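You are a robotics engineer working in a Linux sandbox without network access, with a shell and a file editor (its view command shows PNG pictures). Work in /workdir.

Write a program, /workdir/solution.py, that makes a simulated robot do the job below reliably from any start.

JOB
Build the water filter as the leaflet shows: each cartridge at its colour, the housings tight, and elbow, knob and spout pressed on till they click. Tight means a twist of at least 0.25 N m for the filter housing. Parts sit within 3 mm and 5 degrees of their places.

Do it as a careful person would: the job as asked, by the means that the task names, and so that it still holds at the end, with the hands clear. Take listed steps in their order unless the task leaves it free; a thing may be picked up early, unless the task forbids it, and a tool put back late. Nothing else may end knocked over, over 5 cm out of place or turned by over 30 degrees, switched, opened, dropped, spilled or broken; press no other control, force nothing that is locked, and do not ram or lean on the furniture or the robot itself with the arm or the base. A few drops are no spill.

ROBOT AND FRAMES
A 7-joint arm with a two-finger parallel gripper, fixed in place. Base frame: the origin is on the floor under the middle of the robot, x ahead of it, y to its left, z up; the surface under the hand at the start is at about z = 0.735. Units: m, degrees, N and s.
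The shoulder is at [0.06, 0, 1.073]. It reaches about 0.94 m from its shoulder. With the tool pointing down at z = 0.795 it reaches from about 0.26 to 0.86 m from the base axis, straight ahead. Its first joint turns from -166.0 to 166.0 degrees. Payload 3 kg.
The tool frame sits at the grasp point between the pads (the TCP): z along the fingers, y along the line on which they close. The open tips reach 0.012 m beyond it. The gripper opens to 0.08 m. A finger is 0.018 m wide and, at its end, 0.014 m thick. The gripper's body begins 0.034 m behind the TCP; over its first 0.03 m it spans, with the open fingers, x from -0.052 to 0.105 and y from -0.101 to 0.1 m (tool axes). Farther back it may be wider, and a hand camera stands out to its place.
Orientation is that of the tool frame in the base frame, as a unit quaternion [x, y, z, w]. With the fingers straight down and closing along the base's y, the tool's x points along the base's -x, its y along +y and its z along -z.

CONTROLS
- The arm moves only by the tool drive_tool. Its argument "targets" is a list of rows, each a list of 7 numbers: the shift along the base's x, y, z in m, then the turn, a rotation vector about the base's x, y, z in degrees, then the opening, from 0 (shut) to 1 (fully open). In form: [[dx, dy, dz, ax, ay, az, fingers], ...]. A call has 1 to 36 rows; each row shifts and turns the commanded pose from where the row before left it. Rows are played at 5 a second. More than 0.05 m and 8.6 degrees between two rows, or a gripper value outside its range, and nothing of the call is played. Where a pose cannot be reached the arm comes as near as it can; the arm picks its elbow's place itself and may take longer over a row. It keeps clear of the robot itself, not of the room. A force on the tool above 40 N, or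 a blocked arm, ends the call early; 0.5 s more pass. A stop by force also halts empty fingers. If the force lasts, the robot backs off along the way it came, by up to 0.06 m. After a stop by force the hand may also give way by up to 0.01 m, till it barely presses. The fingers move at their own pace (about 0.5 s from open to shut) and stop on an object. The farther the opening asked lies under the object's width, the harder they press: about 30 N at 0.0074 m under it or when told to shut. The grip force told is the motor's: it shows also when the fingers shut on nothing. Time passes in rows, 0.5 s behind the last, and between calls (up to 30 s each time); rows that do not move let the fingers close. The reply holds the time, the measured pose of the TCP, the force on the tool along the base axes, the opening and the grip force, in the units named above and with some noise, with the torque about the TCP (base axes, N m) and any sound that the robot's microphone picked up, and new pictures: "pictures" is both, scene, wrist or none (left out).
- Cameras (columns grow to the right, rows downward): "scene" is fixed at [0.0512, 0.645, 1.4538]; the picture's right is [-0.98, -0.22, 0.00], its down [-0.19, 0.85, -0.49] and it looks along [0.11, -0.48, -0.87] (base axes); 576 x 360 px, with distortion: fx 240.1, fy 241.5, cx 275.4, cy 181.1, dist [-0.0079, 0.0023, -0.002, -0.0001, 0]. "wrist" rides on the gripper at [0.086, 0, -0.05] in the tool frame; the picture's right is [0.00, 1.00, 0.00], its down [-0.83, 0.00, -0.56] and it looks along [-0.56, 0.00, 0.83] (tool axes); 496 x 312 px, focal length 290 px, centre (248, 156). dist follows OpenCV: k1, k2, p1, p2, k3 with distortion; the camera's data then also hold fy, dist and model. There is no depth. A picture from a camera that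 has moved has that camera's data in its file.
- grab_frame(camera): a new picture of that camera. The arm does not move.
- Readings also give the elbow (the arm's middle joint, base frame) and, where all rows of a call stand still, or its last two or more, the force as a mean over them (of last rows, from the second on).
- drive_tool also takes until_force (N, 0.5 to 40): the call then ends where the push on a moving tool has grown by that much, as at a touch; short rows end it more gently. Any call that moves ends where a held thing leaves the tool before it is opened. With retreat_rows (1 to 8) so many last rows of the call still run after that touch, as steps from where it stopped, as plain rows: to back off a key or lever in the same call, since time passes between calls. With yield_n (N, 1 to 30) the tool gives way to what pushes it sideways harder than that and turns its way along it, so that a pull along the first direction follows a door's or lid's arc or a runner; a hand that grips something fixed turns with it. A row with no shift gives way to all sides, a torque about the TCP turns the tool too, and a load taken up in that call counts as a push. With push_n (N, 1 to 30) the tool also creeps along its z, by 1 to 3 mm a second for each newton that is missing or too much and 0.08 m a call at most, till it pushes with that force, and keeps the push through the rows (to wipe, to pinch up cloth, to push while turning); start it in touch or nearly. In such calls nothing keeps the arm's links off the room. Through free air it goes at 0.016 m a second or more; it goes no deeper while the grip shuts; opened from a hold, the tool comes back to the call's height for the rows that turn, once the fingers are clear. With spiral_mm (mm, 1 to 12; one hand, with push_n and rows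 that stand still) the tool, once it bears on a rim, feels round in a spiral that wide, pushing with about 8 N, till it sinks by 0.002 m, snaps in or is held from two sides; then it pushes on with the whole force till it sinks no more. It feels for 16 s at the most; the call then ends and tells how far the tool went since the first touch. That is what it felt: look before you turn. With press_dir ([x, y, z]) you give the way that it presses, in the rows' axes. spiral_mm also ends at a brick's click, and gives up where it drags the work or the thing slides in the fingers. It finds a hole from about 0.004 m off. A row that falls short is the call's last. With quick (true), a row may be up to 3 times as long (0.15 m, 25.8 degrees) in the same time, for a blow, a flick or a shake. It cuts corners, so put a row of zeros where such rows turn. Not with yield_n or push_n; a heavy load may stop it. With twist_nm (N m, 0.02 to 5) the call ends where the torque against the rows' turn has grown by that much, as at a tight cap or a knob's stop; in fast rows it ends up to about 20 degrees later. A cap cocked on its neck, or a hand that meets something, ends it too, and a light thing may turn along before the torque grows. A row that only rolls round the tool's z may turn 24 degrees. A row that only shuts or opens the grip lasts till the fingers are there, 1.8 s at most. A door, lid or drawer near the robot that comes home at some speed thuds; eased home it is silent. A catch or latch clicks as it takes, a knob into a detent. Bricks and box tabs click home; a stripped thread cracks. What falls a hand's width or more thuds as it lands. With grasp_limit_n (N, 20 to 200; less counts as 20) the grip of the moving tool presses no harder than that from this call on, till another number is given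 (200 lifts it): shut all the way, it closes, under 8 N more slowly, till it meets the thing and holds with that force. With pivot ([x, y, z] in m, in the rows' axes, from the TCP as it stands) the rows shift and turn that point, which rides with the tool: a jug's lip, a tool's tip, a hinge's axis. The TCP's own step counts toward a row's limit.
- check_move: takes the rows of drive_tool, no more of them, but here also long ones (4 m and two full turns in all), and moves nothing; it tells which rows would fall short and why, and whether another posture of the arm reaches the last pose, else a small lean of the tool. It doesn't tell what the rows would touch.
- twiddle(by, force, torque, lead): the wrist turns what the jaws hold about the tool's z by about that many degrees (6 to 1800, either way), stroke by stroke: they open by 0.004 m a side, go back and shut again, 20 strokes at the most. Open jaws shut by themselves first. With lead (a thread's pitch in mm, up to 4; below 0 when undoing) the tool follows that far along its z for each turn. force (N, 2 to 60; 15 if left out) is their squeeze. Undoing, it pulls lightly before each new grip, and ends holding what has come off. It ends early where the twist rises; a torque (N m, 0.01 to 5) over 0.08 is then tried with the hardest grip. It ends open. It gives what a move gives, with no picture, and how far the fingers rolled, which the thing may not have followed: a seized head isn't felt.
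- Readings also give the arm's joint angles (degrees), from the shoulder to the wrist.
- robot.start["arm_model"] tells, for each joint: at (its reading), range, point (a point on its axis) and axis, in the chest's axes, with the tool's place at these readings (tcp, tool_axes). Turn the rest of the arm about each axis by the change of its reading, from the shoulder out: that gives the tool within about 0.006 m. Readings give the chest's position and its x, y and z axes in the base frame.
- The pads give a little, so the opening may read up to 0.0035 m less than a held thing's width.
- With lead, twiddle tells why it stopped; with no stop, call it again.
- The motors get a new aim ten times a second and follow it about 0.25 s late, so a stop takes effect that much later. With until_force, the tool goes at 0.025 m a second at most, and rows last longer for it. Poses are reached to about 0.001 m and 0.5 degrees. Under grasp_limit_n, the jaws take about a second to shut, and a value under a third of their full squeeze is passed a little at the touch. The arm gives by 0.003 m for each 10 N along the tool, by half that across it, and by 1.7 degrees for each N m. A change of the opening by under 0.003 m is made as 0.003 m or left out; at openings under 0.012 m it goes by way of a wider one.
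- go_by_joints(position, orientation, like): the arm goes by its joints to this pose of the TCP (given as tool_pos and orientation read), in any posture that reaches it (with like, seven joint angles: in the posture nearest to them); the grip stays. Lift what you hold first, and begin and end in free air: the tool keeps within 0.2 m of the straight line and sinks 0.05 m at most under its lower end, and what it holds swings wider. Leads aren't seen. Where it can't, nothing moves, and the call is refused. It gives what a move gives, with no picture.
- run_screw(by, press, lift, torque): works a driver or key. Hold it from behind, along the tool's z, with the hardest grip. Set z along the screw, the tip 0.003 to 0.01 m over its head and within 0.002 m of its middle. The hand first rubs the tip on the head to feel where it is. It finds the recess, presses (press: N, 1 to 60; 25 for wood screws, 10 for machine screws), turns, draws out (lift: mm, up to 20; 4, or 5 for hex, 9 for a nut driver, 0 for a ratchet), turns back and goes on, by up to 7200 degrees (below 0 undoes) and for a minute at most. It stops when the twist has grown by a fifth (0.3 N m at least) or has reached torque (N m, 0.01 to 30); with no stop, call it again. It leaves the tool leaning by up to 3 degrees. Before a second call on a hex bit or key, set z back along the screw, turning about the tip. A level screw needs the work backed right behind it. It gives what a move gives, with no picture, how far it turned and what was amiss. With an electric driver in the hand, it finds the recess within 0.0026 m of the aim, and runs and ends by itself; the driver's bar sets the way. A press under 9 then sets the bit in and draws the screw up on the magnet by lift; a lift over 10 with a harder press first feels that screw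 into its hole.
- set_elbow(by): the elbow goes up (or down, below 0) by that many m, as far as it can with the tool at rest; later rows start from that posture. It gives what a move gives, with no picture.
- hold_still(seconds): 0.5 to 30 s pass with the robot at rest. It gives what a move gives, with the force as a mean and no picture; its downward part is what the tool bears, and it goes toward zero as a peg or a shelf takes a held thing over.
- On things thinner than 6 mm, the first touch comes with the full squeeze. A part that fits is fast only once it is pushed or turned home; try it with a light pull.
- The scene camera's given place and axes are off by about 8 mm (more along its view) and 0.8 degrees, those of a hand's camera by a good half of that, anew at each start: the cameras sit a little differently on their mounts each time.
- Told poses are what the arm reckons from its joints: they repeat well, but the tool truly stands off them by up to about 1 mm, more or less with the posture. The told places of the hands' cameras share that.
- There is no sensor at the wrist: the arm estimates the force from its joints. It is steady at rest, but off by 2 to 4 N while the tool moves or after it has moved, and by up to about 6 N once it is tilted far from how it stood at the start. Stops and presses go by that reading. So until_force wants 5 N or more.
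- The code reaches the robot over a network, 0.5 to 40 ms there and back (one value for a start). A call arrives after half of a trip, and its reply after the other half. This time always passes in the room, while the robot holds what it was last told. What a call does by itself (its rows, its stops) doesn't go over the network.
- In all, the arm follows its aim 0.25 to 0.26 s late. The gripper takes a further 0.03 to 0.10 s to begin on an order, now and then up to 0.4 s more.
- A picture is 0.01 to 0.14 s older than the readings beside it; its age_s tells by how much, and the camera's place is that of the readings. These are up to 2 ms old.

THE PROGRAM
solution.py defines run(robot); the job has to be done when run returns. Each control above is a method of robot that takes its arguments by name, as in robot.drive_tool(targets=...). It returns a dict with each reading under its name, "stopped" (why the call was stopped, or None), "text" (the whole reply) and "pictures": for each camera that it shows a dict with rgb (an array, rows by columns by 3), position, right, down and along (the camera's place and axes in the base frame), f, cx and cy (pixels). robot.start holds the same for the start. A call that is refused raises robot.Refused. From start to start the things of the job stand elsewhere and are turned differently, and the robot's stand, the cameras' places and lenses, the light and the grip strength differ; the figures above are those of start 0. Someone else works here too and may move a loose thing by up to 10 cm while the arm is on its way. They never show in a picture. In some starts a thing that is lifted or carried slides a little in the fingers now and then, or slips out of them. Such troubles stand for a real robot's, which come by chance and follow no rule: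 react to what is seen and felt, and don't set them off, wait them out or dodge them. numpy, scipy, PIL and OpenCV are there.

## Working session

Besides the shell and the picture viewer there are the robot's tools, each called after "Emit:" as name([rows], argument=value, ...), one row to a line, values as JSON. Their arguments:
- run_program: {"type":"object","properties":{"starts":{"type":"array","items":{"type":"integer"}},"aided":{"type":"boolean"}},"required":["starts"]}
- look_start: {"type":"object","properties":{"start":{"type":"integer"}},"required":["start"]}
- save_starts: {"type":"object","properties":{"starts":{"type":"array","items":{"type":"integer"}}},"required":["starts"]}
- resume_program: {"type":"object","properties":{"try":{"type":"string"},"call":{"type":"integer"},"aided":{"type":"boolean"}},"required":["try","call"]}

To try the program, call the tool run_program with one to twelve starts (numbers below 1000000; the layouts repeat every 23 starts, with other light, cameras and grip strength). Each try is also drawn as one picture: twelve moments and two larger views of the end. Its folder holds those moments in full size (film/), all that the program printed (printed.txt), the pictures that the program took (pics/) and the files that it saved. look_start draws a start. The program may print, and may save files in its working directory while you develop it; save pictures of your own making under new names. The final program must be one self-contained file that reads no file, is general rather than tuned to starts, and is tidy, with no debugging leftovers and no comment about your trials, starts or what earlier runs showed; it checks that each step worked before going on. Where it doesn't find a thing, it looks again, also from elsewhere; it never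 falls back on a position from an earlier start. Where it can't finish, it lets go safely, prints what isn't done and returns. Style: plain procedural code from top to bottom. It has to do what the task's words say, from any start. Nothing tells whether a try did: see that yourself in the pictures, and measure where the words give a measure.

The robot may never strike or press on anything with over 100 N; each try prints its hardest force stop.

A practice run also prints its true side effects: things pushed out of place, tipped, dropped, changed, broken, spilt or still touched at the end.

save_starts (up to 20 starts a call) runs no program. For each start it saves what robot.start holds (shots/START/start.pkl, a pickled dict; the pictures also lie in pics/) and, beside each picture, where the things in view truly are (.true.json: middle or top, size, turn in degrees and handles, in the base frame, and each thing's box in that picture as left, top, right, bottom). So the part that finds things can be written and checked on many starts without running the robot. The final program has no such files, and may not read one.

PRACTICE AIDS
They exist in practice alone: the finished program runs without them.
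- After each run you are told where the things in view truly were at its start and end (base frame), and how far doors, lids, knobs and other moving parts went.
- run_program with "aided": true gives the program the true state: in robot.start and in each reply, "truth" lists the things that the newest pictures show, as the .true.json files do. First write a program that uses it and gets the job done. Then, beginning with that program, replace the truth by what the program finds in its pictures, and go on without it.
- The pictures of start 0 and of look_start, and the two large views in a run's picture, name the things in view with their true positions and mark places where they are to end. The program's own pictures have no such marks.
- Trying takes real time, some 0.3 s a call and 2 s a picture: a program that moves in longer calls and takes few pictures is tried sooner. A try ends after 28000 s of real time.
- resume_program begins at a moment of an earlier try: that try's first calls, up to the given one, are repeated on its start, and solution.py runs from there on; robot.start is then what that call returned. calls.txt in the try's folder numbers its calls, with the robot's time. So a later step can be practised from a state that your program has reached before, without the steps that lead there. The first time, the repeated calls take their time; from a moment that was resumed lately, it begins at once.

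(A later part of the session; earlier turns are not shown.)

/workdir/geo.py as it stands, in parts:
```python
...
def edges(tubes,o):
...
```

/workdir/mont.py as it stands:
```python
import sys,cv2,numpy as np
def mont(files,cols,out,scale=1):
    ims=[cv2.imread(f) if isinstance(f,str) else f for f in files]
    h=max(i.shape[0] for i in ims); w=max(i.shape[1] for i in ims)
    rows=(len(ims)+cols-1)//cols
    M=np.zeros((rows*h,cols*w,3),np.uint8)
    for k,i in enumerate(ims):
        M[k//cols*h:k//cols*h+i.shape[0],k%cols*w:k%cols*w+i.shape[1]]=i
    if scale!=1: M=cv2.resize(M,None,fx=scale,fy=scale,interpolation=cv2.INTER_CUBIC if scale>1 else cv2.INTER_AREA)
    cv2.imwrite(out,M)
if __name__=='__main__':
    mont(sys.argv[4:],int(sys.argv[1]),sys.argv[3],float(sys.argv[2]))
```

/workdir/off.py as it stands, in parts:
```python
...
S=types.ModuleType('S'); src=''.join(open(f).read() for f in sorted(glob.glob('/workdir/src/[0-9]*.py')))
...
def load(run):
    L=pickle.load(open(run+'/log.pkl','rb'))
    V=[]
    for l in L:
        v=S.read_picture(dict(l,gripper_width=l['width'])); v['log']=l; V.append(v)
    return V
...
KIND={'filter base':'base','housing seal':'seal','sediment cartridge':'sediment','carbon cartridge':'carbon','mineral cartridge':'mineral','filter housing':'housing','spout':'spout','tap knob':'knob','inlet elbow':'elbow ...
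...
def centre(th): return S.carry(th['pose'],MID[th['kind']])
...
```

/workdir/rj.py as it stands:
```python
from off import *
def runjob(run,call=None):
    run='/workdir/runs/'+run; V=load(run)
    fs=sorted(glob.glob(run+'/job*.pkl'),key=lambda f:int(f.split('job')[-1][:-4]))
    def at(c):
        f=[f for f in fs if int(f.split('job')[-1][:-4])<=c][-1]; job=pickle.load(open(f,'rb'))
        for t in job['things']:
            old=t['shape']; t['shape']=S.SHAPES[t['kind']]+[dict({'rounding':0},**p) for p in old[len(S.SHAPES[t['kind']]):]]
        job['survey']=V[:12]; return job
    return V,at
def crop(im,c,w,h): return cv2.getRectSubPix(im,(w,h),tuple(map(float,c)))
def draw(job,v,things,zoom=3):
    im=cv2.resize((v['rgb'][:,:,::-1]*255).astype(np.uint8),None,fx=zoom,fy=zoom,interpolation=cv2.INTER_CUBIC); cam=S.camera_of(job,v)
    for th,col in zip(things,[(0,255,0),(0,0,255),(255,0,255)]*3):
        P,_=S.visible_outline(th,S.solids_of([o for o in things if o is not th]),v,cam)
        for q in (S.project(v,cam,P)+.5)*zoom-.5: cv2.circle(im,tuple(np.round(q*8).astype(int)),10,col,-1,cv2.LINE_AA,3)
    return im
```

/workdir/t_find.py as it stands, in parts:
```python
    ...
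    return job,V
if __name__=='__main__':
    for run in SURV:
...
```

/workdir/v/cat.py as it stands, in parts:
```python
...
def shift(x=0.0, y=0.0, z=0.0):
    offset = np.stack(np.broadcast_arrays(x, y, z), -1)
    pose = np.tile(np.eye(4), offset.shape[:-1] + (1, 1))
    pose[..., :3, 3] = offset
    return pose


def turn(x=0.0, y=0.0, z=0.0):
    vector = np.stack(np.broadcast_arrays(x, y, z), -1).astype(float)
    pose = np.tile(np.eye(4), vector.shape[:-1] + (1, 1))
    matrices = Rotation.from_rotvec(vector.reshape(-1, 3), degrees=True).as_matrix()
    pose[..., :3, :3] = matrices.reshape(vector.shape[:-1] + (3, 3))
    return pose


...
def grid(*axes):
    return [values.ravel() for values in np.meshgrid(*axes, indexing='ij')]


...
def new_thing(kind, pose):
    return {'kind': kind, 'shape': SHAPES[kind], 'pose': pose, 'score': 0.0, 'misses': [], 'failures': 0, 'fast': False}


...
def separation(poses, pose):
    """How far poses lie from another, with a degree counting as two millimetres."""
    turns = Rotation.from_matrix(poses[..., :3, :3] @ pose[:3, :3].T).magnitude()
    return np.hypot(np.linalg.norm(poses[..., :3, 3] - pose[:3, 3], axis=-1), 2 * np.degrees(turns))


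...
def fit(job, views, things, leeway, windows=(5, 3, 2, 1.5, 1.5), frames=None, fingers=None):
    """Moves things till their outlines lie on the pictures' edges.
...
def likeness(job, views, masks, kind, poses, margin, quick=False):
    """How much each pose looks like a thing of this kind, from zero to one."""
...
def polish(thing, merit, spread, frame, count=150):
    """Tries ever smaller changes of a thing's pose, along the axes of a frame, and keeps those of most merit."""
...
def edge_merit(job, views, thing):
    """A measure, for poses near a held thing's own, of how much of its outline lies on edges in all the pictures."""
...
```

Emit:
resume_program(try="029_start10", call=600, aided=true)

```text
start 10: the program ran to its end; ended at 2086 s after 356 calls; force stops 3, the hardest at 42 N; side effects: none; picture: runs/030_start10/film.png
truly, at the start (base frame, m): filter base middle [0.573, 0.482, 0.783], turned -44.0 degrees; housing seal middle [0.373, 0.511, 0.762], turned -45.0 degrees; sediment cartridge middle [0.862, 0.162, 0.751], turned 44.0 degrees; housing seal middle [0.435, 0.449, 0.762], turned -45.0 degrees; carbon cartridge middle [0.541, 0.151, 0.751], turned 135.0 degrees; housing seal middle [0.497, 0.387, 0.762], turned -45.0 degrees; mineral cartridge middle [0.714, 0.175, 0.796], turned 26.0 degrees; filter housing middle [0.277, 0.748, 0.769], turned 135.0 degrees; filter housing middle [0.35, 0.616, 0.808], turned -45.0 degrees; filter housing middle [0.236, 0.644, 0.774], turned 135.0 degrees; spout middle [0.77, 0.308, 0.845], turned -85.0 degrees; tap knob middle [0.594, 0.283, 0.756], turned -45.0 degrees; inlet elbow middle [0.564, 0.329, 0.76], turned 69.0 degrees
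truly, at the end (base frame, m): filter base middle [0.573, 0.482, 0.783], turned -44.0 degrees; housing seal middle [0.638, 0.42, 0.784], turned -51.0 degrees; sediment cartridge middle [0.509, 0.544, 0.848], turned 143.0 degrees; housing seal middle [0.508, 0.544, 0.784], turned -47.0 degrees; carbon cartridge middle [0.573, 0.482, 0.848], turned -150.0 degrees; housing seal middle [0.574, 0.482, 0.784], turned -45.0 degrees; mineral cartridge middle [0.638, 0.42, 0.848], turned 46.0 degrees; filter housing middle [0.638, 0.42, 0.848], turned 60.0 degrees; filter housing middle [0.509, 0.545, 0.848], turned -66.0 degrees; filter housing middle [0.573, 0.482, 0.848], turned -28.0 degrees; spout middle [0.693, 0.304, 0.768], turned -85.0 degrees; tap knob middle [0.668, 0.354, 0.791], turned -54.0 degrees; inlet elbow middle [0.456, 0.595, 0.797], turned -43.0 degrees; walnut pastry board middle [0.552, 0.467, 0.741], turned -45.0 degrees; spout stand middle [0.806, 0.311, 0.762], turned -45.0 degrees; seal rest middle [0.438, 0.445, 0.753], turned -44.0 degrees
!! spiral knob (2.2, 1.0) 4.7999999999999545 [-0.65  1.93  0.52] [-1.7, -1.1, 2.0] stopped in row 3: it sank and bears again, or is held from two sides; the commanded pose is now the measured one 
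!! TEXT t: 1309.3
!! TEXT2 rst touch: [-0.0031, 0.0013, -0.0093]
!! after [-0.45  1.93  0.52] [-1.7, -0.5, 1.8]
!! spiral knob (-1.0, -2.8) 5.100000000000136 [-1.11  1.29  0.12] [0.1, -0.7, 2.9] stopped in row 3: it sank and bears again, or is held from two sides; the commanded pose is now the measured one 
!! TEXT t: 1318.7
!! TEXT2 t touch: [-0.0009, 0.0033, -0.0099]
!! after [-1.11  1.39  0.12] [-0.4, -0.6, 2.3]
!! spiral knob (1.2, 0) 4.7999999999999545 [-0.25  1.78 -0.09] [-2.8, -0.4, 0.3] stopped in row 3: it sank and bears again, or is held from two sides; the commanded pose is now the measured one 
!! TEXT t: 1328.0
!! TEXT2 irst touch: [-0.0024, 0.0009, -0.0098]
!! after [-0.15  1.68 -0.09] [-2.7, -0.2, 0.2]
!! spiral spout (-3.5, 1) 17.09999999999991 [-2.89  1.49 12.98] [-2.8, -0.4, 6.9] None 
!! TEXT t: 1402.6
!! TEXT2 ouch: [-0.0002, 0.0, -0.0012]
!! after [-2.89  1.39 12.98] [-2.8, -0.5, 7.3]
!! insert failed spout 668
!! spiral spout (2.5, 2.0) 17.09999999999991 [ 2.7   2.52 13.35] [-2.1, -1.8, 7.4] None 
!! TEXT t: 1442.3
!! TEXT2 ouch: [0.0003, 0.0001, 0.0001]
!! after [ 2.8   2.52 13.35] [-2.0, -1.7, 7.2]
!! spiral spout (-3.5, 1) 17.09999999999991 [-3.41  1.64 13.75] [-3.2, -1.4, 7.6] None 
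!! TEXT t: 1464.1
!! TEXT2 uch: [0.0001, -0.0002, -0.0002]
!! after [-3.41  1.64 13.75] [-3.3, -1.5, 7.6]
!! insert failed spout 686
!! insert failed spout 700
Not done: spout
cpu 40 calls 956 pictures 140 t 2086.3
```

```bash
cd /workdir && grep -v "^!! TEXT" runs/030_start10/out.txt | awk '/spout/{f=1} f' | cut -c1-150 | head -75
```

```text
   find_again spout 35 [0.04, 0.11, 0.21] moved [-3.1  -3.43 -0.12]
[646 p11] ('spout', 157, 24) at [799. 309. 844.] err [ 1.32  1.25 -2.51] yaw 0.5 cost 0.4 tilt -10 h 165 yaw 90 direct
   still_there 0.27 0.07 [-0.04  0.3  -0.  ]
   gripped 9.2 35.1
   lower 28.2 [1.17 0.62] [0.0, -1.2, 1.1] 
   measure_grip 0.8 gain 0.09 [-2.81 -0.33 -0.38] [ 0.03 -0.59 -0.15] ERR [ 1.9  1.  -2.5] tilt 1/1
   base_seen 0.77 [ 0.38  0.21 -0.12] [-0.    0.   -0.16]
   stub 0.0 [0. 0. 0.]
   lower -2.8 [-0.1   0.37] [-0.7, -0.2, 2.4] stopped in row 18: the force on the tool changed by as much as was asked; the commanded pose now lies on
   lower 14.0 [-0.65 -0.41] [-0.7, -0.4, 1.5] stopped in row 9: the force on the tool changed by as much as was asked; the commanded pose now lies on 
!! spiral spout (-3.5, 1) 17.09999999999991 [-2.89  1.49 12.98] [-2.8, -0.4, 6.9] None 
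tool_pos: [0.6743, 0.3651, 0.9613]
orientation: [-0.387, 0.918, 0.032, 0.078]
contact_force: [-2.8, -0.4, 6.9]
mean force: [-2.17, -1.17, 7.15]
torque: [0.17, -0.2, 0.1]
gripper_width: 0.0092
gripper_force: 34.5
joint angles: [-6.4, 40.1, 45.2, 92.7, -32.2, 51.0, 2.6]
elbow: [0.313, 0.0311, 1.2769]
joints allow a turn about the tool's z of: [130.0, -220.0]
the tool went since the first t
chest position: [-0.0003, -0.0003, 1.073]
chest axes: [[1.0, 0.0, 0.0002], [0.0, 1.0, 0.0001], [-0.0002, -0.0001, 1.0]]
stops so far: 1, the hardest at 40 N
!! after [-2.89  1.39 12.98] [-2.8, -0.5, 7.3]
   lower 12.9 [-0.18  0.32] [-1.8, -1.2, 3.4] stopped in row 14: the force on the tool changed by as much as was asked; the commanded pose now lies on
   lower 12.9 [-0.62 -0.09] [-2.1, -1.6, 4.8] stopped in row 19: the force on the tool changed by as much as was asked; the commanded pose now lies on
   lower 13.0 [1.32 1.44] [-2.9, -2.7, 6.1] stopped in row 22: the force on the tool passed its limit at 40 N (the readings are from after the stop); 
!! insert failed spout 668
   lower 27.2 [ 0.3  -0.99] [-1.8, -0.5, 0.6] 
   measure_grip 0.72 gain 0.02 [-0.98 -0.58 -0.09] [ 0.17 -0.3  -0.13] ERR [ 4.1  2.3 -3.8] tilt 1/2
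   stub 0.0 [0. 0. 0.]
   lower 13.1 [-0.11 -0.33] [-2.3, -0.8, 1.9] stopped in row 10: the force on the tool changed by as much as was asked; the commanded pose now lies on
!! spiral spout (2.5, 2.0) 17.09999999999991 [ 2.7   2.52 13.35] [-2.1, -1.8, 7.4] None 
tool_pos: [0.6805, 0.366, 0.9617]
orientation: [-0.384, 0.92, 0.034, 0.073]
contact_force: [-2.1, -1.8, 7.4]
mean force: [-2.42, -1.34, 7.26]
torque: [0.05, -0.03, 0.03]
gripper_width: 0.0092
gripper_force: 34.9
joint angles: [-3.9, 40.1, 42.3, 90.7, -29.5, 51.7, 1.0]
elbow: [0.3131, 0.0379, 1.276]
joints allow a turn about the tool's z of: [130.0, -220.0]
the tool went since the first t
chest position: [-0.0003, -0.0003, 1.073]
chest axes: [[1.0, 0.0, 0.0002], [0.0, 1.0, 0.0001], [-0.0002, -0.0001, 1.0]]
stops so far: 2, the hardest at 40 N
!! after [ 2.8   2.52 13.35] [-2.0, -1.7, 7.2]
   lower 13.7 [-0.42 -1.06] [-1.6, -1.9, 1.6] stopped in row 8: the force on the tool changed by as much as was asked; the commanded pose now lies on 
!! spiral spout (-3.5, 1) 17.09999999999991 [-3.41  1.64 13.75] [-3.2, -1.4, 7.6] None 
tool_pos: [0.6747, 0.3642, 0.962]
orientation: [-0.398, 0.914, 0.035, 0.074]
contact_force: [-3.2, -1.4, 7.6]
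mean force: [-2.25, -2.0, 8.0]
torque: [0.07, -0.08, 0.01]
gripper_width: 0.0092
gripper_force: 35.1
joint angles: [-4.0, 38.7, 41.7, 92.5, -28.1, 50.6, -1.1]
elbow: [0.3091, 0.038, 1.281]
joints allow a turn about the tool's z of: [140.0, -220.0]
the tool went since the first to
chest position: [-0.0003, -0.0003, 1.073]
chest axes: [[1.0, 0.0, 0.0002], [0.0, 1.0, 0.0001], [-0.0002, -0.0001, 1.0]]
stops so far: 2, the hardest at 40 N
!! after [-3.41  1.64 13.75] [-3.3, -1.5, 7.6]
   lower 14.0 [0.87 0.21] [-1.5, -0.9, 1.5] stopped in row 13: the force on the tool changed by as much as was asked; the commanded pose now lies on t
   lower 13.8 [ 1.85 -0.41] [-2.3, -0.9, 4.0] stopped in row 19: the force on the tool changed by as much as was asked; the commanded pose now lies on
   lower 13.5 [ 5.12 -1.9 ] [-3.2, -1.3, 5.3] stopped in row 23: the force on the tool changed by as much as was asked; the commanded pose now lies on
!! insert failed spout 686
   lower 28.2 [ 1.13 -1.22] [-1.9, -0.5, 0.0] 
   measure_grip 0.56 gain 0.11 [0.96 0.02 1.41] [ 0.19  0.22 -0.05] ERR [ 4.8  2.  -4.4] tilt 0/2
   stub 0.0 [0. 0. 0.]
   lower 12.1 [0.69 0.07] [-2.0, -0.6, 1.7] stopped in row 11: the force on the tool changed by as much as was asked; the commanded pose now lies on t
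```

View /workdir/runs/030_start10/film.png

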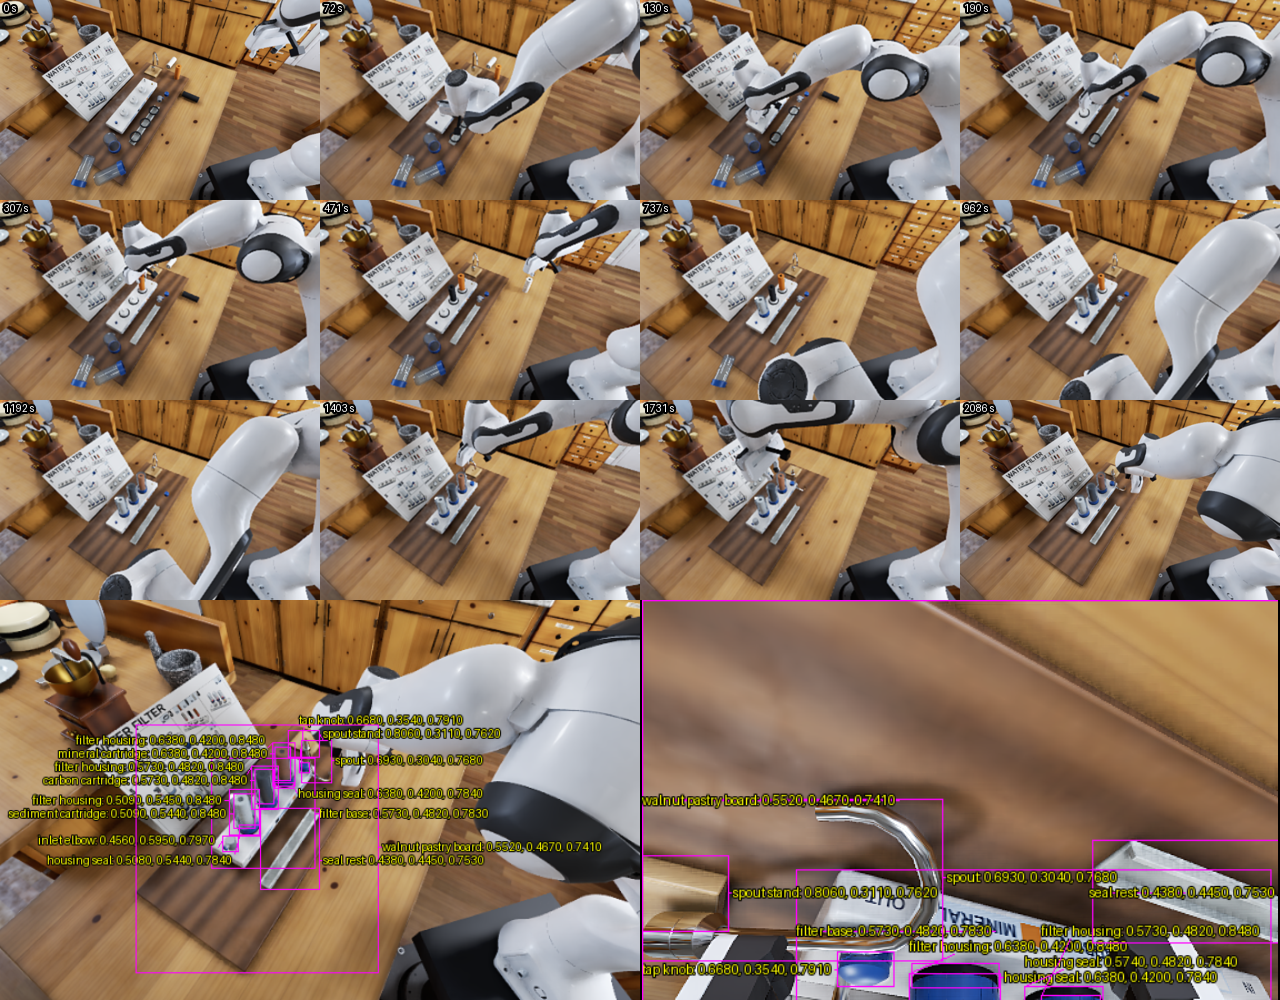

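```bash
cd /workdir && for s in 026_start0 026_start5 029_start6 029_start7 029_start9 029_start10; do echo == $s; awk '/find_again spout/{f=1} f' runs/$s/out.txt | grep -v "base_seen\|still_there\|gripped\|heard\|built"| cut -c1-120 | head -8; done; for s in 026_start0 026_start5 029_start6 029_start7 029_start9 029_start10; do echo == $s; awk '/^\[.*\(.elbow/{f=1} /find_again spout/{f=0} f' runs/$s/out.txt | grep "stub\|lower.*stopped\|measure_grip\|^\["| cut -c1-110 | head -14; done | cut -c1-105
```

```text
== 026_start0
   find_again spout 35 [0.05, 0.33, 0.21] moved [-3.01 -1.12  0.6 ]
[673 p174] ('spout', 157, 24) at [869. 309. 845.] err [ 1.44 -0.11 -1.54] yaw 0.1 cost 0.4 tilt -15 h 165 yaw 90 direct
   lower 27.9 [ 1.15 -0.46] [0.6, 0.4, -0.7] 
   measure_grip 0.92 gain 0.04 [-1.92 -0.23 -0.39] [ 0.08 -0.65 -0.02] ERR [ 1.1  0.8 -0.5] tilt 1/1
   stub 0.4 [-0.04 -0.29 -0.  ]
   lower -0.3 [0.61 0.24] [0.8, 0.0, 1.0] stopped in row 18: the force on the tool changed by as much as was asked; the 
   lower -1.2 [2.16 2.44] [1.2, 1.3, 0.9] stopped in row 16: the force on the tool changed by as much as was asked; the 
   inspect [0.76 0.74 0.51] 0.28 [-0.57  0.64 -0.8 ] [ 0.64  0.73 -1.11]
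== 026_start5
   find_again spout 35 [0.04, 0.25, 0.3] moved [-4.82 -0.96 -0.4 ]
[637 p168] ('spout', 157, 24) at [869. 238. 844.] err [-0.24 -1.16 -2.95] yaw -0.2 cost 0.3 tilt -10 h 165 yaw 90 direct
   lower 27.6 [-0.58  0.73] [3.0, 1.0, 0.8] 
   measure_grip 0.84 gain 0.04 [-2.88 -0.6  -0.31] [ 0.15 -0.88 -0.06] ERR [ 0.8 -0.2 -2.3] tilt 1/0
   stub 0.25 [-0.15 -0.25 -0.  ]
   lower -1.8 [0.35 0.09] [0.4, 1.6, 6.3] 
   lower -2.7 [ 1.59 -0.07] [-6.6, -1.0, 24.3] 
   inspect [0.78 0.77 0.58] 0.16 [ 0.08 -0.23 -0.2 ] [ 0.02  0.02 -0.52]
== 029_start6
   find_again spout 35 [0.05, 0.37, 0.29] moved [-2.74 -0.81  0.8 ]
[619 p157] ('spout', 157, 24) at [868. 311. 845.] err [ 0.01  1.11 -1.46] yaw -0.5 cost 0.4 tilt -15 h 165 yaw 90 direct
   lower 28.1 [ 1.08 -0.18] [1.2, 0.4, -1.1] 
   measure_grip 0.81 gain 0.01 [-0.8   0.02  0.18] [ 0.03 -0.22  0.21] ERR [ 0.5  1.9 -1. ] tilt 0/0
   stub 0.35 [-0.25  0.04  0.  ]
   lower 0.4 [0.94 0.52] [1.4, 0.1, 0.4] stopped in row 18: the force on the tool changed by as much as was asked; the c
   lower -1.2 [2.88 0.72] [0.5, 0.3, -0.1] stopped in row 17: the force on the tool changed by as much as was asked; the
   inspect [0.81 0.82 0.61] 0.29 [-0.25  0.36 -0.35] [-0.04  0.11  1.35]
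== 029_start7
   find_again spout 35 [0.04, 0.22, 0.22] moved [-1.19  0.56 -0.18]
[643 p163] ('spout', 157, 24) at [837. 276. 844.] err [ 3.82 -2.5  -1.22] yaw 4.3 cost 0.2 tilt -10 h 165 yaw 90 direct
   lower 27.4 [-1.25  0.82] [-0.2, -2.4, 0.7] 
   measure_grip 0.65 gain 0.01 [ 0.71  0.16 -0.14] [-0.1   0.19 -0.3 ] ERR [ 2.5  2.3 -1.7] tilt 0/3
   stub 0.0 [0. 0. 0.]
   lower -2.3 [ 0.19 -0.21] [-2.3, -0.6, 2.3] stopped in row 18: the force on the tool changed by as much as was asked; 
   lower -3.4 [3.34 2.05] [-0.4, 0.5, 21.1] 
   inspect [0.74 0.48 0.46] 0.25 [ 0.03  0.31 -0.65] [ 0.01 -0.    0.3 ]
== 029_start9
   find_again spout 35 [0.08, 0.13, 0.29] moved [-5.32  1.08 -0.33]
[610 p158] ('spout', 157, 24) at [862. 237. 844.] err [-0.37  0.79 -2.99] yaw 1.0 cost 0.3 tilt -10 h 165 yaw 90 direct
   lower 28.1 [-0.12 -0.21] [0.4, 0.8, 0.3] 
   measure_grip 0.86 gain 0.02 [-2.18 -0.29 -0.15] [ 0.14 -0.62  0.12] ERR [ 0.8  1.9 -2.3] tilt 1/0
   stub 0.0 [0. 0. 0.]
   lower -1.7 [-0.17  0.03] [0.0, -1.2, 1.4] stopped in row 18: the force on the tool changed by as much as was asked; t
   lower -4.2 [0.89 1.  ] [-0.7, -1.3, 2.8] stopped in row 15: the force on the tool changed by as much as was asked; th
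   inspect [0.78 0.78 0.62] 0.21 [ 0.22 -0.61 -0.59] [-0.17 -0.   -0.29]
== 029_start10
   find_again spout 35 [0.01, 0.14, 0.23] moved [-2.74 -4.06 -0.08]
[669 p162] ('spout', 157, 24) at [799. 308. 844.] err [ 1.59  2.39 -2.42] yaw -2.7 cost 0.4 tilt -10 h 165 yaw 90 direct
   lower 28.1 [ 0.74 -0.36] [-0.2, -1.5, 0.2] 
   measure_grip 0.73 gain 0.09 [-3.82 -0.26 -0.09] [ 0.02 -1.   -0.25] ERR [ 2.7  0.9 -2.9] tilt 1/1
   stub 0.0 [0. 0. 0.]
   lower -3.8 [0.5  1.11] [-2.0, 0.2, 4.2] 
   lower -4.9 [2.5  1.95] [-0.9, -0.5, 17.1] 
   inspect [0.62 0.63 0.46] 0.12 [-0.24  0.12 -0.83] [-0.3   0.01  0.33]
== 026_start0
[595 p152] ('elbow', -157, 0) at [626. 321. 763.] err [-0.13 -0.69  0.15] yaw 0.8 cost 3.9 tilt 15 h 24 y
   measure_grip 1.0 gain 0.03 [-0.11 -0.04  0.28] [ 0.03 -0.25  0.01] ERR [ 0.1 -0.6  0.2] tilt 1/0
   lower 0.3 [ 0.39 -0.  ] [0.7, -0.3, 1.1] stopped in row 6: the force on the tool changed by as much as
[617 p158] ('elbow', -157, 0) at [560. 121. 751.] err [ 0.06 -0.28  0.27] yaw 1.0 cost 1.7 tilt 50 h 24 y
   measure_grip 0.7 gain 0.04 [-0.14  0.01 -0.33] [ 0.01 -0.2   0.01] ERR [0.1 0.3 0.3] tilt 0/0
   stub 0.0 [0. 0. 0.]
   lower 12.1 [-0.19  0.12] [-0.2, -1.4, 0.1] stopped in row 8: the force on the tool changed by as much 
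   lower 1.3 [0.39 0.07] [-0.5, -0.5, 1.3] stopped in row 14: the force on the tool changed by as much as
   lower 0.1 [ 1.03 -0.44] [-0.7, -1.7, 2.9] stopped in row 14: the force on the tool changed by as much 
[647 p166] ('knob', 157, -27) at [695. 300. 756.] err [ 0.64 -0.3   0.48] yaw -141.9 cost 3.4 tilt -15 h 
   measure_grip 0.82 gain 0.01 [ 0.07  0.01 -0.08] [-0.01  0.16  0.  ] ERR [-0.5  0.2  0.6] tilt 0/0
   stub 0.8 [-0.59 -0.2  -0.  ]
   lower 0.8 [ 0.17 -0.02] [1.0, 0.4, 0.4] stopped in row 14: the force on the tool changed by as much as
   lower -0.2 [0.11 0.28] [-0.6, -0.4, 4.6] stopped in row 14: the force on the tool changed by as much a
== 026_start5
[483 p120] ('elbow', -157, 0) at [660. 275. 760.] err [-0.12 -1.23  0.35] yaw 0.4 cost 16.1 tilt 1 h 16 y
[511 p130] ('elbow', -157, 0) at [645. 158. 761.] err [ 0.18 -0.98  0.48] yaw 1.0 cost 7.6 tilt 65 h 25 y
[540 p140] ('elbow', -157, 0) at [615. 102. 749.] err [ 0.06 -0.71  0.15] yaw -1.7 cost 12.9 tilt -27 h 1
   measure_grip 0.82 gain 0.15 [-0.28 -0.01 -0.75] [ 0.04 -0.02 -0.04] ERR [ 0.7 -1.5  1.4] tilt 90/90
   lower 0.9 [0.83 0.58] [2.9, 0.6, 1.8] stopped in row 7: the force on the tool changed by as much as wa
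[562 p146] ('elbow', -157, 0) at [589.  22. 749.] err [-0.37 -1.45  0.34] yaw 0.0 cost 7.5 tilt 65 h 25 y
   measure_grip 0.75 gain 0.01 [ 0.16 -0.01  0.21] [ 0.02  0.04 -0.04] ERR [ 0.4 -0.6  0.7] tilt 12/12
   lower 0.8 [-0.19  0.  ] [1.8, -0.1, 1.6] stopped in row 6: the force on the tool changed by as much as
[584 p152] ('elbow', -157, 0) at [591.  22. 751.] err [ 0.14 -0.4   0.31] yaw 1.3 cost 1.6 tilt 50 h 24 y
   measure_grip 0.8 gain 0.07 [-0.23 -0.   -0.49] [ 0.  -0.3  0. ] ERR [ 0.5 -0.3  0.8] tilt 0/0
   stub 0.0 [0. 0. 0.]
   lower 1.6 [0.04 1.06] [1.0, 2.7, 1.4] stopped in row 14: the force on the tool changed by as much as w
   lower 0.2 [0.11 0.98] [1.5, 1.3, 1.7] stopped in row 13: the force on the tool changed by as much as w
[611 p160] ('knob', 157, -27) at [683. 215. 757.] err [-0.21 -1.38  1.3 ] yaw -145.2 cost 2.6 tilt -15 h 
== 029_start6
[545 p135] ('elbow', -157, 0) at [625. 322. 763.] err [-1.54  0.21  0.14] yaw 1.2 cost 3.9 tilt 15 h 24 y
   measure_grip 1.0 gain 0.05 [-0.25  0.01 -0.1 ] [-0.01 -0.23 -0.  ] ERR [-1.3 -0.5 -0.1] tilt 0/0
   lower 0.7 [ 0.16 -0.01] [1.1, -1.6, 0.4] stopped in row 6: the force on the tool changed by as much as
[567 p141] ('elbow', -157, 0) at [164. 514. 751.] err [-1.37 -0.57  0.56] yaw 1.0 cost 1.7 tilt 50 h 24 y
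   measure_grip 1.0 gain 0.03 [-0.14 -0.03 -0.39] [-0.   -0.02 -0.  ] ERR [-0.6  0.4  0.2] tilt 0/0
   stub 0.0 [0. 0. 0.]
   lower 1.7 [ 0.24 -0.21] [2.1, -0.5, 0.3] stopped in row 14: the force on the tool changed by as much a
   lower 0.6 [ 0.49 -0.76] [-0.3, -4.0, 0.5] stopped in row 12: the force on the tool changed by as much 
[593 p149] ('knob', 157, -27) at [668. 270. 756.] err [-1.26  0.62  0.27] yaw -154.1 cost 2.8 tilt -15 h 
   measure_grip 0.83 gain 0.03 [ 0.06  0.02 -0.07] [-0.01 -0.01  0.  ] ERR [-1.1  0.9  0. ] tilt 0/0
   stub 0.7 [-0.32  0.21  0.  ]
   lower 1.2 [0.43 0.16] [-0.1, -0.1, 0.8] stopped in row 14: the force on the tool changed by as much as
   lower -0.1 [0.22 0.16] [-1.0, -0.9, 3.0] stopped in row 14: the force on the tool changed by as much a
== 029_start7
[589 p147] ('elbow', -157, 0) at [590. 286. 763.] err [0.33 0.36 0.38] yaw 0.6 cost 5.3 tilt -20 h 24 yaw
   measure_grip 0.79 gain 0.06 [ 0.14 -0.13 -0.67] [ 0.01  0.3  -0.02] ERR [-0.4  0.5  1.3] tilt 0/0
   stub 1.0 [-0.8  -0.28 -0.  ]
   lower 1.2 [0.03 0.26] [-3.2, -3.0, 1.6] stopped in row 15: the force on the tool changed by as much as
   lower -0.2 [ 0.  -0.2] [-2.2, -4.2, 4.9] stopped in row 13: the force on the tool changed by as much a
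[616 p155] ('knob', 157, -27) at [630. 233. 757.] err [ 0.16 -0.31  1.03] yaw 129.2 cost 2.4 tilt -10 h 1
   measure_grip 0.88 gain 0.01 [-0.07  0.02  0.03] [-0.01 -0.02  0.  ] ERR [ 0.2 -0.2  0.8] tilt 0/1
   stub 0.75 [0.55 0.05 0.  ]
   lower 1.2 [-0.24 -0.01] [-0.5, -0.6, 2.9] stopped in row 14: the force on the tool changed by as much 
   lower -3.3 [0.07 0.93] [-1.2, -1.3, 4.9] stopped in row 18: the force on the tool changed by as much a
== 029_start9
[536 p136] ('elbow', -157, 0) at [620. 242. 763.] err [-0.21  0.35  0.44] yaw 1.0 cost 3.8 tilt 15 h 24 y
   measure_grip 1.0 gain 0.02 [-0.34  0.02 -0.16] [-0.02 -0.33 -0.  ] ERR [-0.7 -0.4  0.9] tilt 0/0
   lower 0.8 [-0.22  0.07] [0.2, 0.0, -1.2] stopped in row 6: the force on the tool changed by as much as
[558 p142] ('elbow', -157, 0) at [166. 501. 751.] err [-0.64 -0.08  0.5 ] yaw 1.3 cost 1.6 tilt 50 h 24 y
   measure_grip 0.8 gain 0.01 [-0.15 -0.03 -0.31] [-0.   -0.29 -0.  ] ERR [-1.   1.   0.3] tilt 0/0
   stub 0.0 [0. 0. 0.]
   lower 1.1 [-0.04 -0.03] [-1.1, 2.9, 3.6] stopped in row 13: the force on the tool changed by as much a
   lower -0.2 [-0.23  0.36] [-1.0, 2.6, 3.3] stopped in row 14: the force on the tool changed by as much 
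[584 p150] ('knob', 157, -27) at [683. 204. 757.] err [-0.02  0.92  0.88] yaw -7.3 cost 1.9 tilt 10 h 16 
   measure_grip 0.97 gain 0.03 [-0.1   0.03  0.45] [-0.03 -0.1  -0.01] ERR [0.  1.2 0.4] tilt 0/0
   stub 0.0 [0. 0. 0.]
   lower 0.7 [ 0.01 -0.39] [-0.8, -0.4, -1.1] stopped in row 14: the force on the tool changed by as much
   lower -1.1 [-0.03 -0.74] [-1.0, 0.1, 0.9] stopped in row 15: the force on the tool changed by as much 
== 029_start10
[529 p132] ('elbow', -157, 0) at [566. 334. 761.] err [ 0.93 -0.54  0.76] yaw 1.1 cost 13.8 tilt 21 h 16 
   measure_grip 0.54 gain 0.02 [-0.38  0.05 -0.19] [ 0.02  0.   -0.01] ERR [0.9 0.2 0.8] tilt 90/90
   lower 1.3 [0.07 0.37] [-0.1, -0.2, 1.9] stopped in row 7: the force on the tool changed by as much as 
[551 p138] ('elbow', -157, 0) at [ 95. 517. 749.] err [ 0.93 -0.21  0.36] yaw 0.7 cost 7.8 tilt 65 h 25 y
   measure_grip 0.67 gain 0.01 [ 0.03 -0.04  0.07] [-0.02 -0.03  0.  ] ERR [-0.  -0.3  0.4] tilt 12/13
   lower 0.6 [0.44 0.26] [2.0, -0.3, 1.6] stopped in row 6: the force on the tool changed by as much as w
[573 p144] ('elbow', -157, 0) at [ 96. 518. 751.] err [ 0.91 -0.09  0.57] yaw 0.1 cost 1.6 tilt 50 h 24 y
   measure_grip 0.0 gain 0.14 [0. 0. 0.] [-0.  0. -0.] ERR [ 1.2 -0.1 -0.2] tilt 0/0
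   stub 0.0 [0. 0. 0.]
   lower -0.2 [0.58 0.51] [-0.6, 1.0, 3.9] stopped in row 14: the force on the tool changed by as much as
   lower -1.6 [1.25 0.71] [-0.4, 0.4, 3.6] stopped in row 14: the force on the tool changed by as much as
[600 p152] ('knob', 157, -27) at [595. 282. 757.] err [ 0.73 -1.26  1.22] yaw 45.7 cost 2.8 tilt -15 h 16
   measure_grip 0.65 gain 0.0 [ 0.11 -0.01 -0.26] [-0.01  0.1   0.  ] ERR [ 0.5 -0.4  0.5] tilt 0/0
   stub 0.85 [ 0.33 -1.44 -0.  ]
```

```bash
cd /workdir && grep -n "NO PLAN" runs/029_*/out.txt runs/030*/out.txt runs/026*/out.txt | cut -c1-150 | head -12; grep -c . runs/030_start10/out.txt; tail -22 runs/030_start10/out.txt | cut -c1-150; grep -h "dropped" runs/02[2-9]*/out.txt | tr '\n' ';'
```

```text
runs/029_start11/out.txt:185:[438 p142] ('seal', 90.0, 0) at [767. 417. 798.] err [-0.29 -0.08  0.51] yaw 6.7 NO PLAN
runs/029_start11/out.txt:187:[444 p145] ('seal', 90.0, 0) at [767. 417. 797.] err [-0.05 -0.18  0.19] yaw 6.8 NO PLAN
runs/029_start13/out.txt:99:[267 p91] ('sediment', -90.0, 0) at [502. 498. 766.] err [-0.01  1.39  1.52] yaw 177.1 NO PLAN
runs/029_start13/out.txt:101:[273 p94] ('sediment', -90.0, 0) at [502. 498. 765.] err [-0.07  1.13  1.27] yaw -178.5 NO PLAN
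runs/029_start13/out.txt:103:[279 p97] ('sediment', -90.0, 0) at [502. 498. 766.] err [-0.06  1.37  1.64] yaw 177.3 NO PLAN
runs/029_start13/out.txt:105:[285 p100] ('sediment', -90.0, 0) at [502. 498. 765.] err [-0.26  1.37  1.47] yaw -179.9 NO PLAN
runs/030_start10/out.txt:202:[954 p140] ('spout', 157, 24) at [698. 334. 779.] err [-0.04  3.63 -4.25] yaw 12.5 NO PLAN
203
   find_again stand 130 [0.4, 0.56] moved [-0.46 -0.44  0.  ]
   find_again spout 900 [0.05, 0.0, 0.01] moved [-342.22  214.47 -105.46]
   find_again spout 45 [0.05, 0.01, 0.04] moved [ 28.6  -30.81 -96.82]
   find_again spout 35 [0.04, 0.01, 0.06] moved [-14.01   3.   -17.37]
   find_again stand 130 [0.43, 0.51] moved [ 0.23 -0.15  0.  ]
   find_again spout 220 [0.14, 0.0, 0.02] moved [-111.11   28.85  -97.26]
   find_again spout 45 [0.04, 0.01, 0.04] moved [-12.57  -1.51 -17.19]
   find_again stand 130 [0.43, 0.58] moved [-0.2   0.47  0.  ]
   find_again spout 700 [0.14, 0.01, 0.01] moved [  10.74 -687.46 -118.03]
   find_again spout 45 [0.04, 0.01, 0.05] moved [-12.4    5.05 -17.21]
   find_again stand 130 [0.4, 0.55] moved [-0.26 -0.23  0.  ]
   find_again spout 900 [0.09, 0.01, 0.01] moved [-351.92  205.2   -92.18]
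   find_again spout 45 [0.05, 0.01, 0.05] moved [-14.36   4.89 -17.5 ]
   find_again spout 35 [0.04, 0.01, 0.05] moved [-14.57   3.4  -17.54]
   find_again stand 130 [0.48, 0.62] moved [-0.59 -0.62  0.  ]
   find_again spout 220 [0.17, 0.0, 0.01] moved [-108.89   26.21  -88.34]
   find_again spout 45 [0.11, 0.11, 0.01] moved [-0.99 -0.45  3.6 ]
   find_again stand 130 [0.48, 0.63] moved [0.62 0.18 0.  ]
   find_again spout 700 [0.07, 0.21, 0.01] moved [-0.77 -1.26  6.47]
   find_again spout 45 [0.04, 0.18, 0.01] moved [-0.62 -1.27 -0.09]
[954 p140] ('spout', 157, 24) at [698. 334. 779.] err [-0.04  3.63 -4.25] yaw 12.5 NO PLAN
Not done: spout
!! dropped seal 39;!! dropped seal 148;!! dropped seal 167;!! dropped seal 103;!! dropped seal 39;!! dropped seal 67;!! dropped seal 110;!! dropped sediment 328;!! dropped housing 387;!! dropped seal 119;!! dropped carbon 163;!! dropped mineral 253;!! dropped housing 400;!! dropped elbow 491;!! dropped elbow 520;!! dropped seal 228;!! dropped seal 258;!! dropped seal 286;!! dropped seal 314;!! dropped seal 353;!! dropped seal 381;!! dropped seal 397;!! dropped seal 413;!! dropped seal 430;!! dropped seal 111;!! dropped carbon 184;!! dropped housing 379;!! dropped housing 501;!! dropped seal 103;!! dropped housing 304;!! dropped housing 344;!! dropped seal 119;!! dropped seal 135;!! dropped seal 111;!! dropped seal 127;!! dropped seal 171;
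```

```bash
cd /workdir && python3 - <<'EOF'
import pickle,cv2,numpy as np
from mont import mont
ims=[]
for run,ks in (('029_start13',(88,89,90)),('029_start11',(139,140,141)),('030_start10',(137,138,139))):
    L=pickle.load(open('runs/'+run+'/log.pkl','rb'))
    for k in ks: ims.append(np.ascontiguousarray(np.asarray(L[k]['pictures']['wrist']['rgb'])[::-1,::-1,::-1]))
mont(ims,3,'v/a.png',1.0)
EOF
```

```text
(no output)
```

View /workdir/v/a.png

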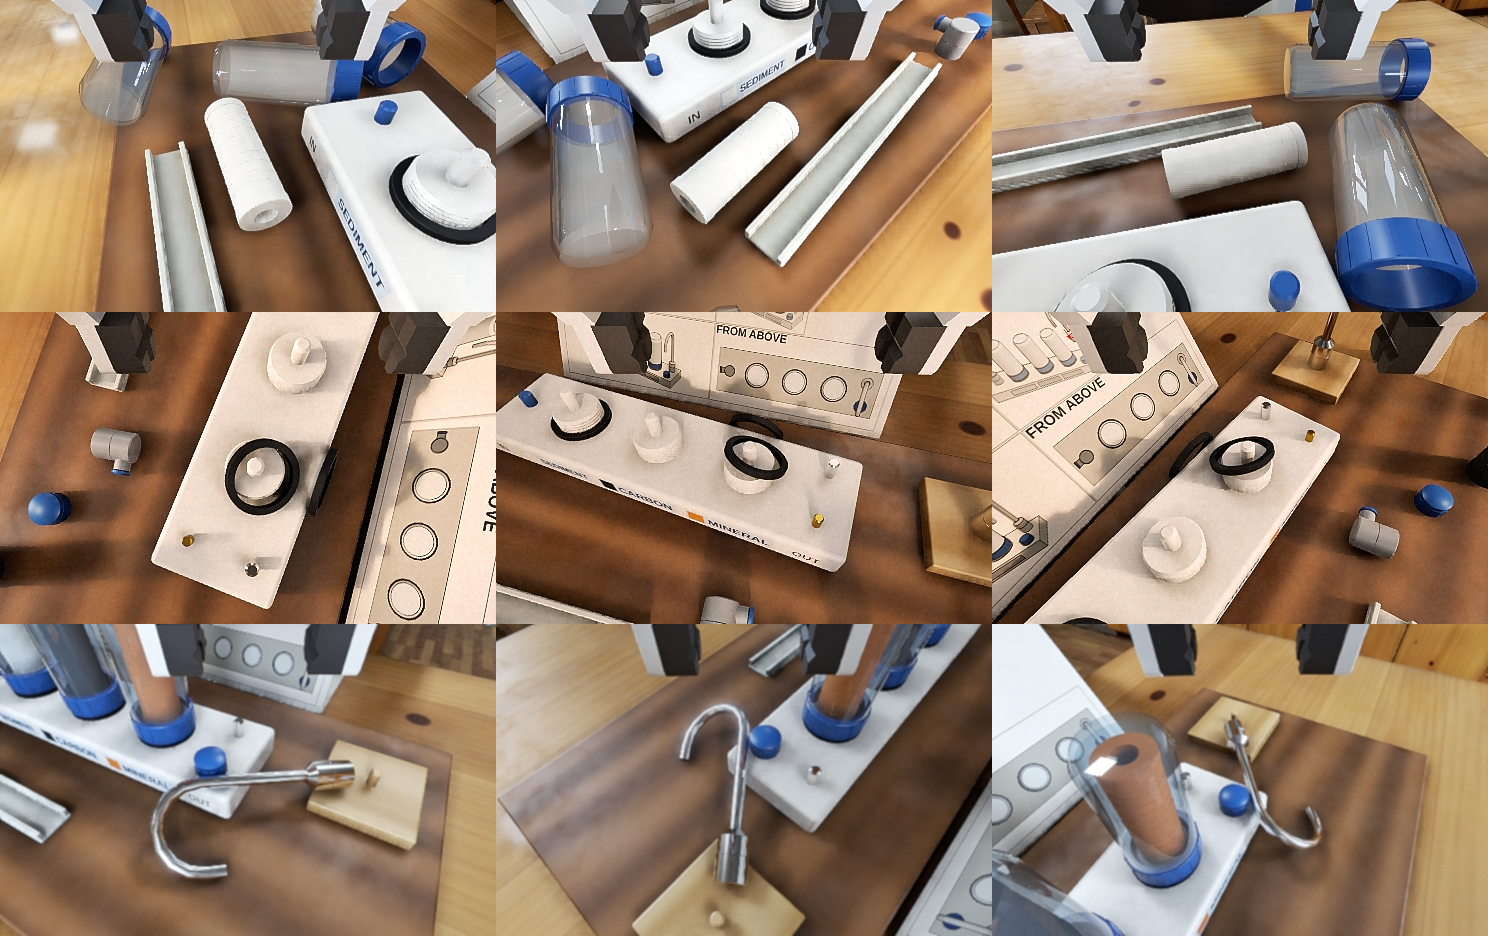

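```bash
cd /workdir && cat > t_held.py <<'EOF'
import sys
from rj import *
from multiprocessing import Pool
def one(run):
    V,at=runjob(run); out=[]
    H=pickle.load(open(f'runs/{run}/held.pkl','rb'))
    for h in H:
        try: job=at(h['call'])
        except IndexError: continue
        views=V[h['pic']-h['n']+1:h['pic']+1]; tool=views[-1]['tool']; kind=h['kind']
        T=[t for t in views[-1]['log']['truth'] if KIND.get(t['name'])==kind and np.linalg.norm(np.array(t['centre'])*1000-tool[:3,3])<110]
        if not T: continue
        cands=[t for t in job['things'] if t['kind']==kind]
        part=S.new_thing(kind,tool@h['grip']); job['held']=part
        job['things']=[t for t in job['things'] if t['kind']!=kind]+[part]
        views=[dict(v,tool=tool) for v in views]; supple=kind=='seal'
        before=part['pose']; edges=S.edge_merit(job,views,part)
        def merit(poses):
            colours=S.likeness(job,views,[v['free'] for v in views],kind,poses,2)
            sunk=np.maximum(before[2,3]-poses[:,2,3],0)
            change=np.minimum((0.004 if supple else 0.012)*S.separation(S.shift(z=sunk)@poses,before),0.25)
            return edges(poses)+0.5*colours-0.003*sunk-change
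        sink,swing=S.grid(np.arange(0,25,1.5),np.arange(-60,61,3))
        poses=S.shift(z=-sink)@tool@S.turn(y=swing)@h['grip']
        slid=dict(part,pose=poses[np.argmax(merit(poses))])
        S.polish(slid,merit,[2.5,.2,2.5,2*supple,5 if supple else 2,0],tool,300)
        gain=np.diff(merit(np.array([before,slid['pose']])))[0]
        opts=[dict(part),slid]; leeway=[1.5,.3,1.5,2,4,.1] if supple else [.4,.15,.6,.2,.4,.2]
        found=[S.fit(job,views,[o],leeway,(2.5,2,1.5),[tool])[0] for o in opts]
        t=min(T,key=lambda t:np.linalg.norm(np.array(t['centre'])*1000-centre(part)))
        errs=[np.linalg.norm(centre(o)-np.array(t['centre'])*1000) for o in opts]
        d=S.separation(opts[0]['pose'],opts[1]['pose'])
        out.append((run,h['call'],kind,round(float(d),1),round(float(gain),2),np.round(found,2),np.round(errs,1)))
    return out
if __name__=='__main__':
    runs=sys.argv[1:]
    with Pool(2) as p: R=sum(p.map(one,runs),[])
    print(len(R))
    for r in R:
        if r[2]!='seal' and (r[3]>3 and r[4]>0.03 or min(r[6])>4): print(*r)
EOF
time python3 t_held.py 026_start0 026_start5 029_start6 029_start7 029_start9 029_start10 029_start13 029_start18 2>&1 | tail -50
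```

```text
184
029_start6 556 elbow 4.8 0.05 [1. 1.] [1.4 1.7]
029_start7 463 housing 16.8 0.09 [0.93 0.6 ] [ 1.5 17.8]
029_start7 470 housing 2.2 0.2 [0.71 0.87] [17.  14.8]
029_start7 477 housing 0.0 0.0 [0.8 0.8] [14.9 14.9]
029_start7 484 housing 0.1 0.0 [0.83 0.82] [15.2 15.2]
029_start10 354 housing 7.3 0.22 [0.51 0.69] [1.2 7.8]
029_start10 584 elbow 8.4 0.14 [0.  0.8] [1.2 1.3]
029_start10 680 spout 3.4 0.09 [0.66 0.73] [3.1 4.1]
029_start13 238 sediment 41.3 0.11 [0.62 0.32] [ 1.1 28.3]
real	0m10.318s
user	0m16.393s
sys	0m1.992s
```

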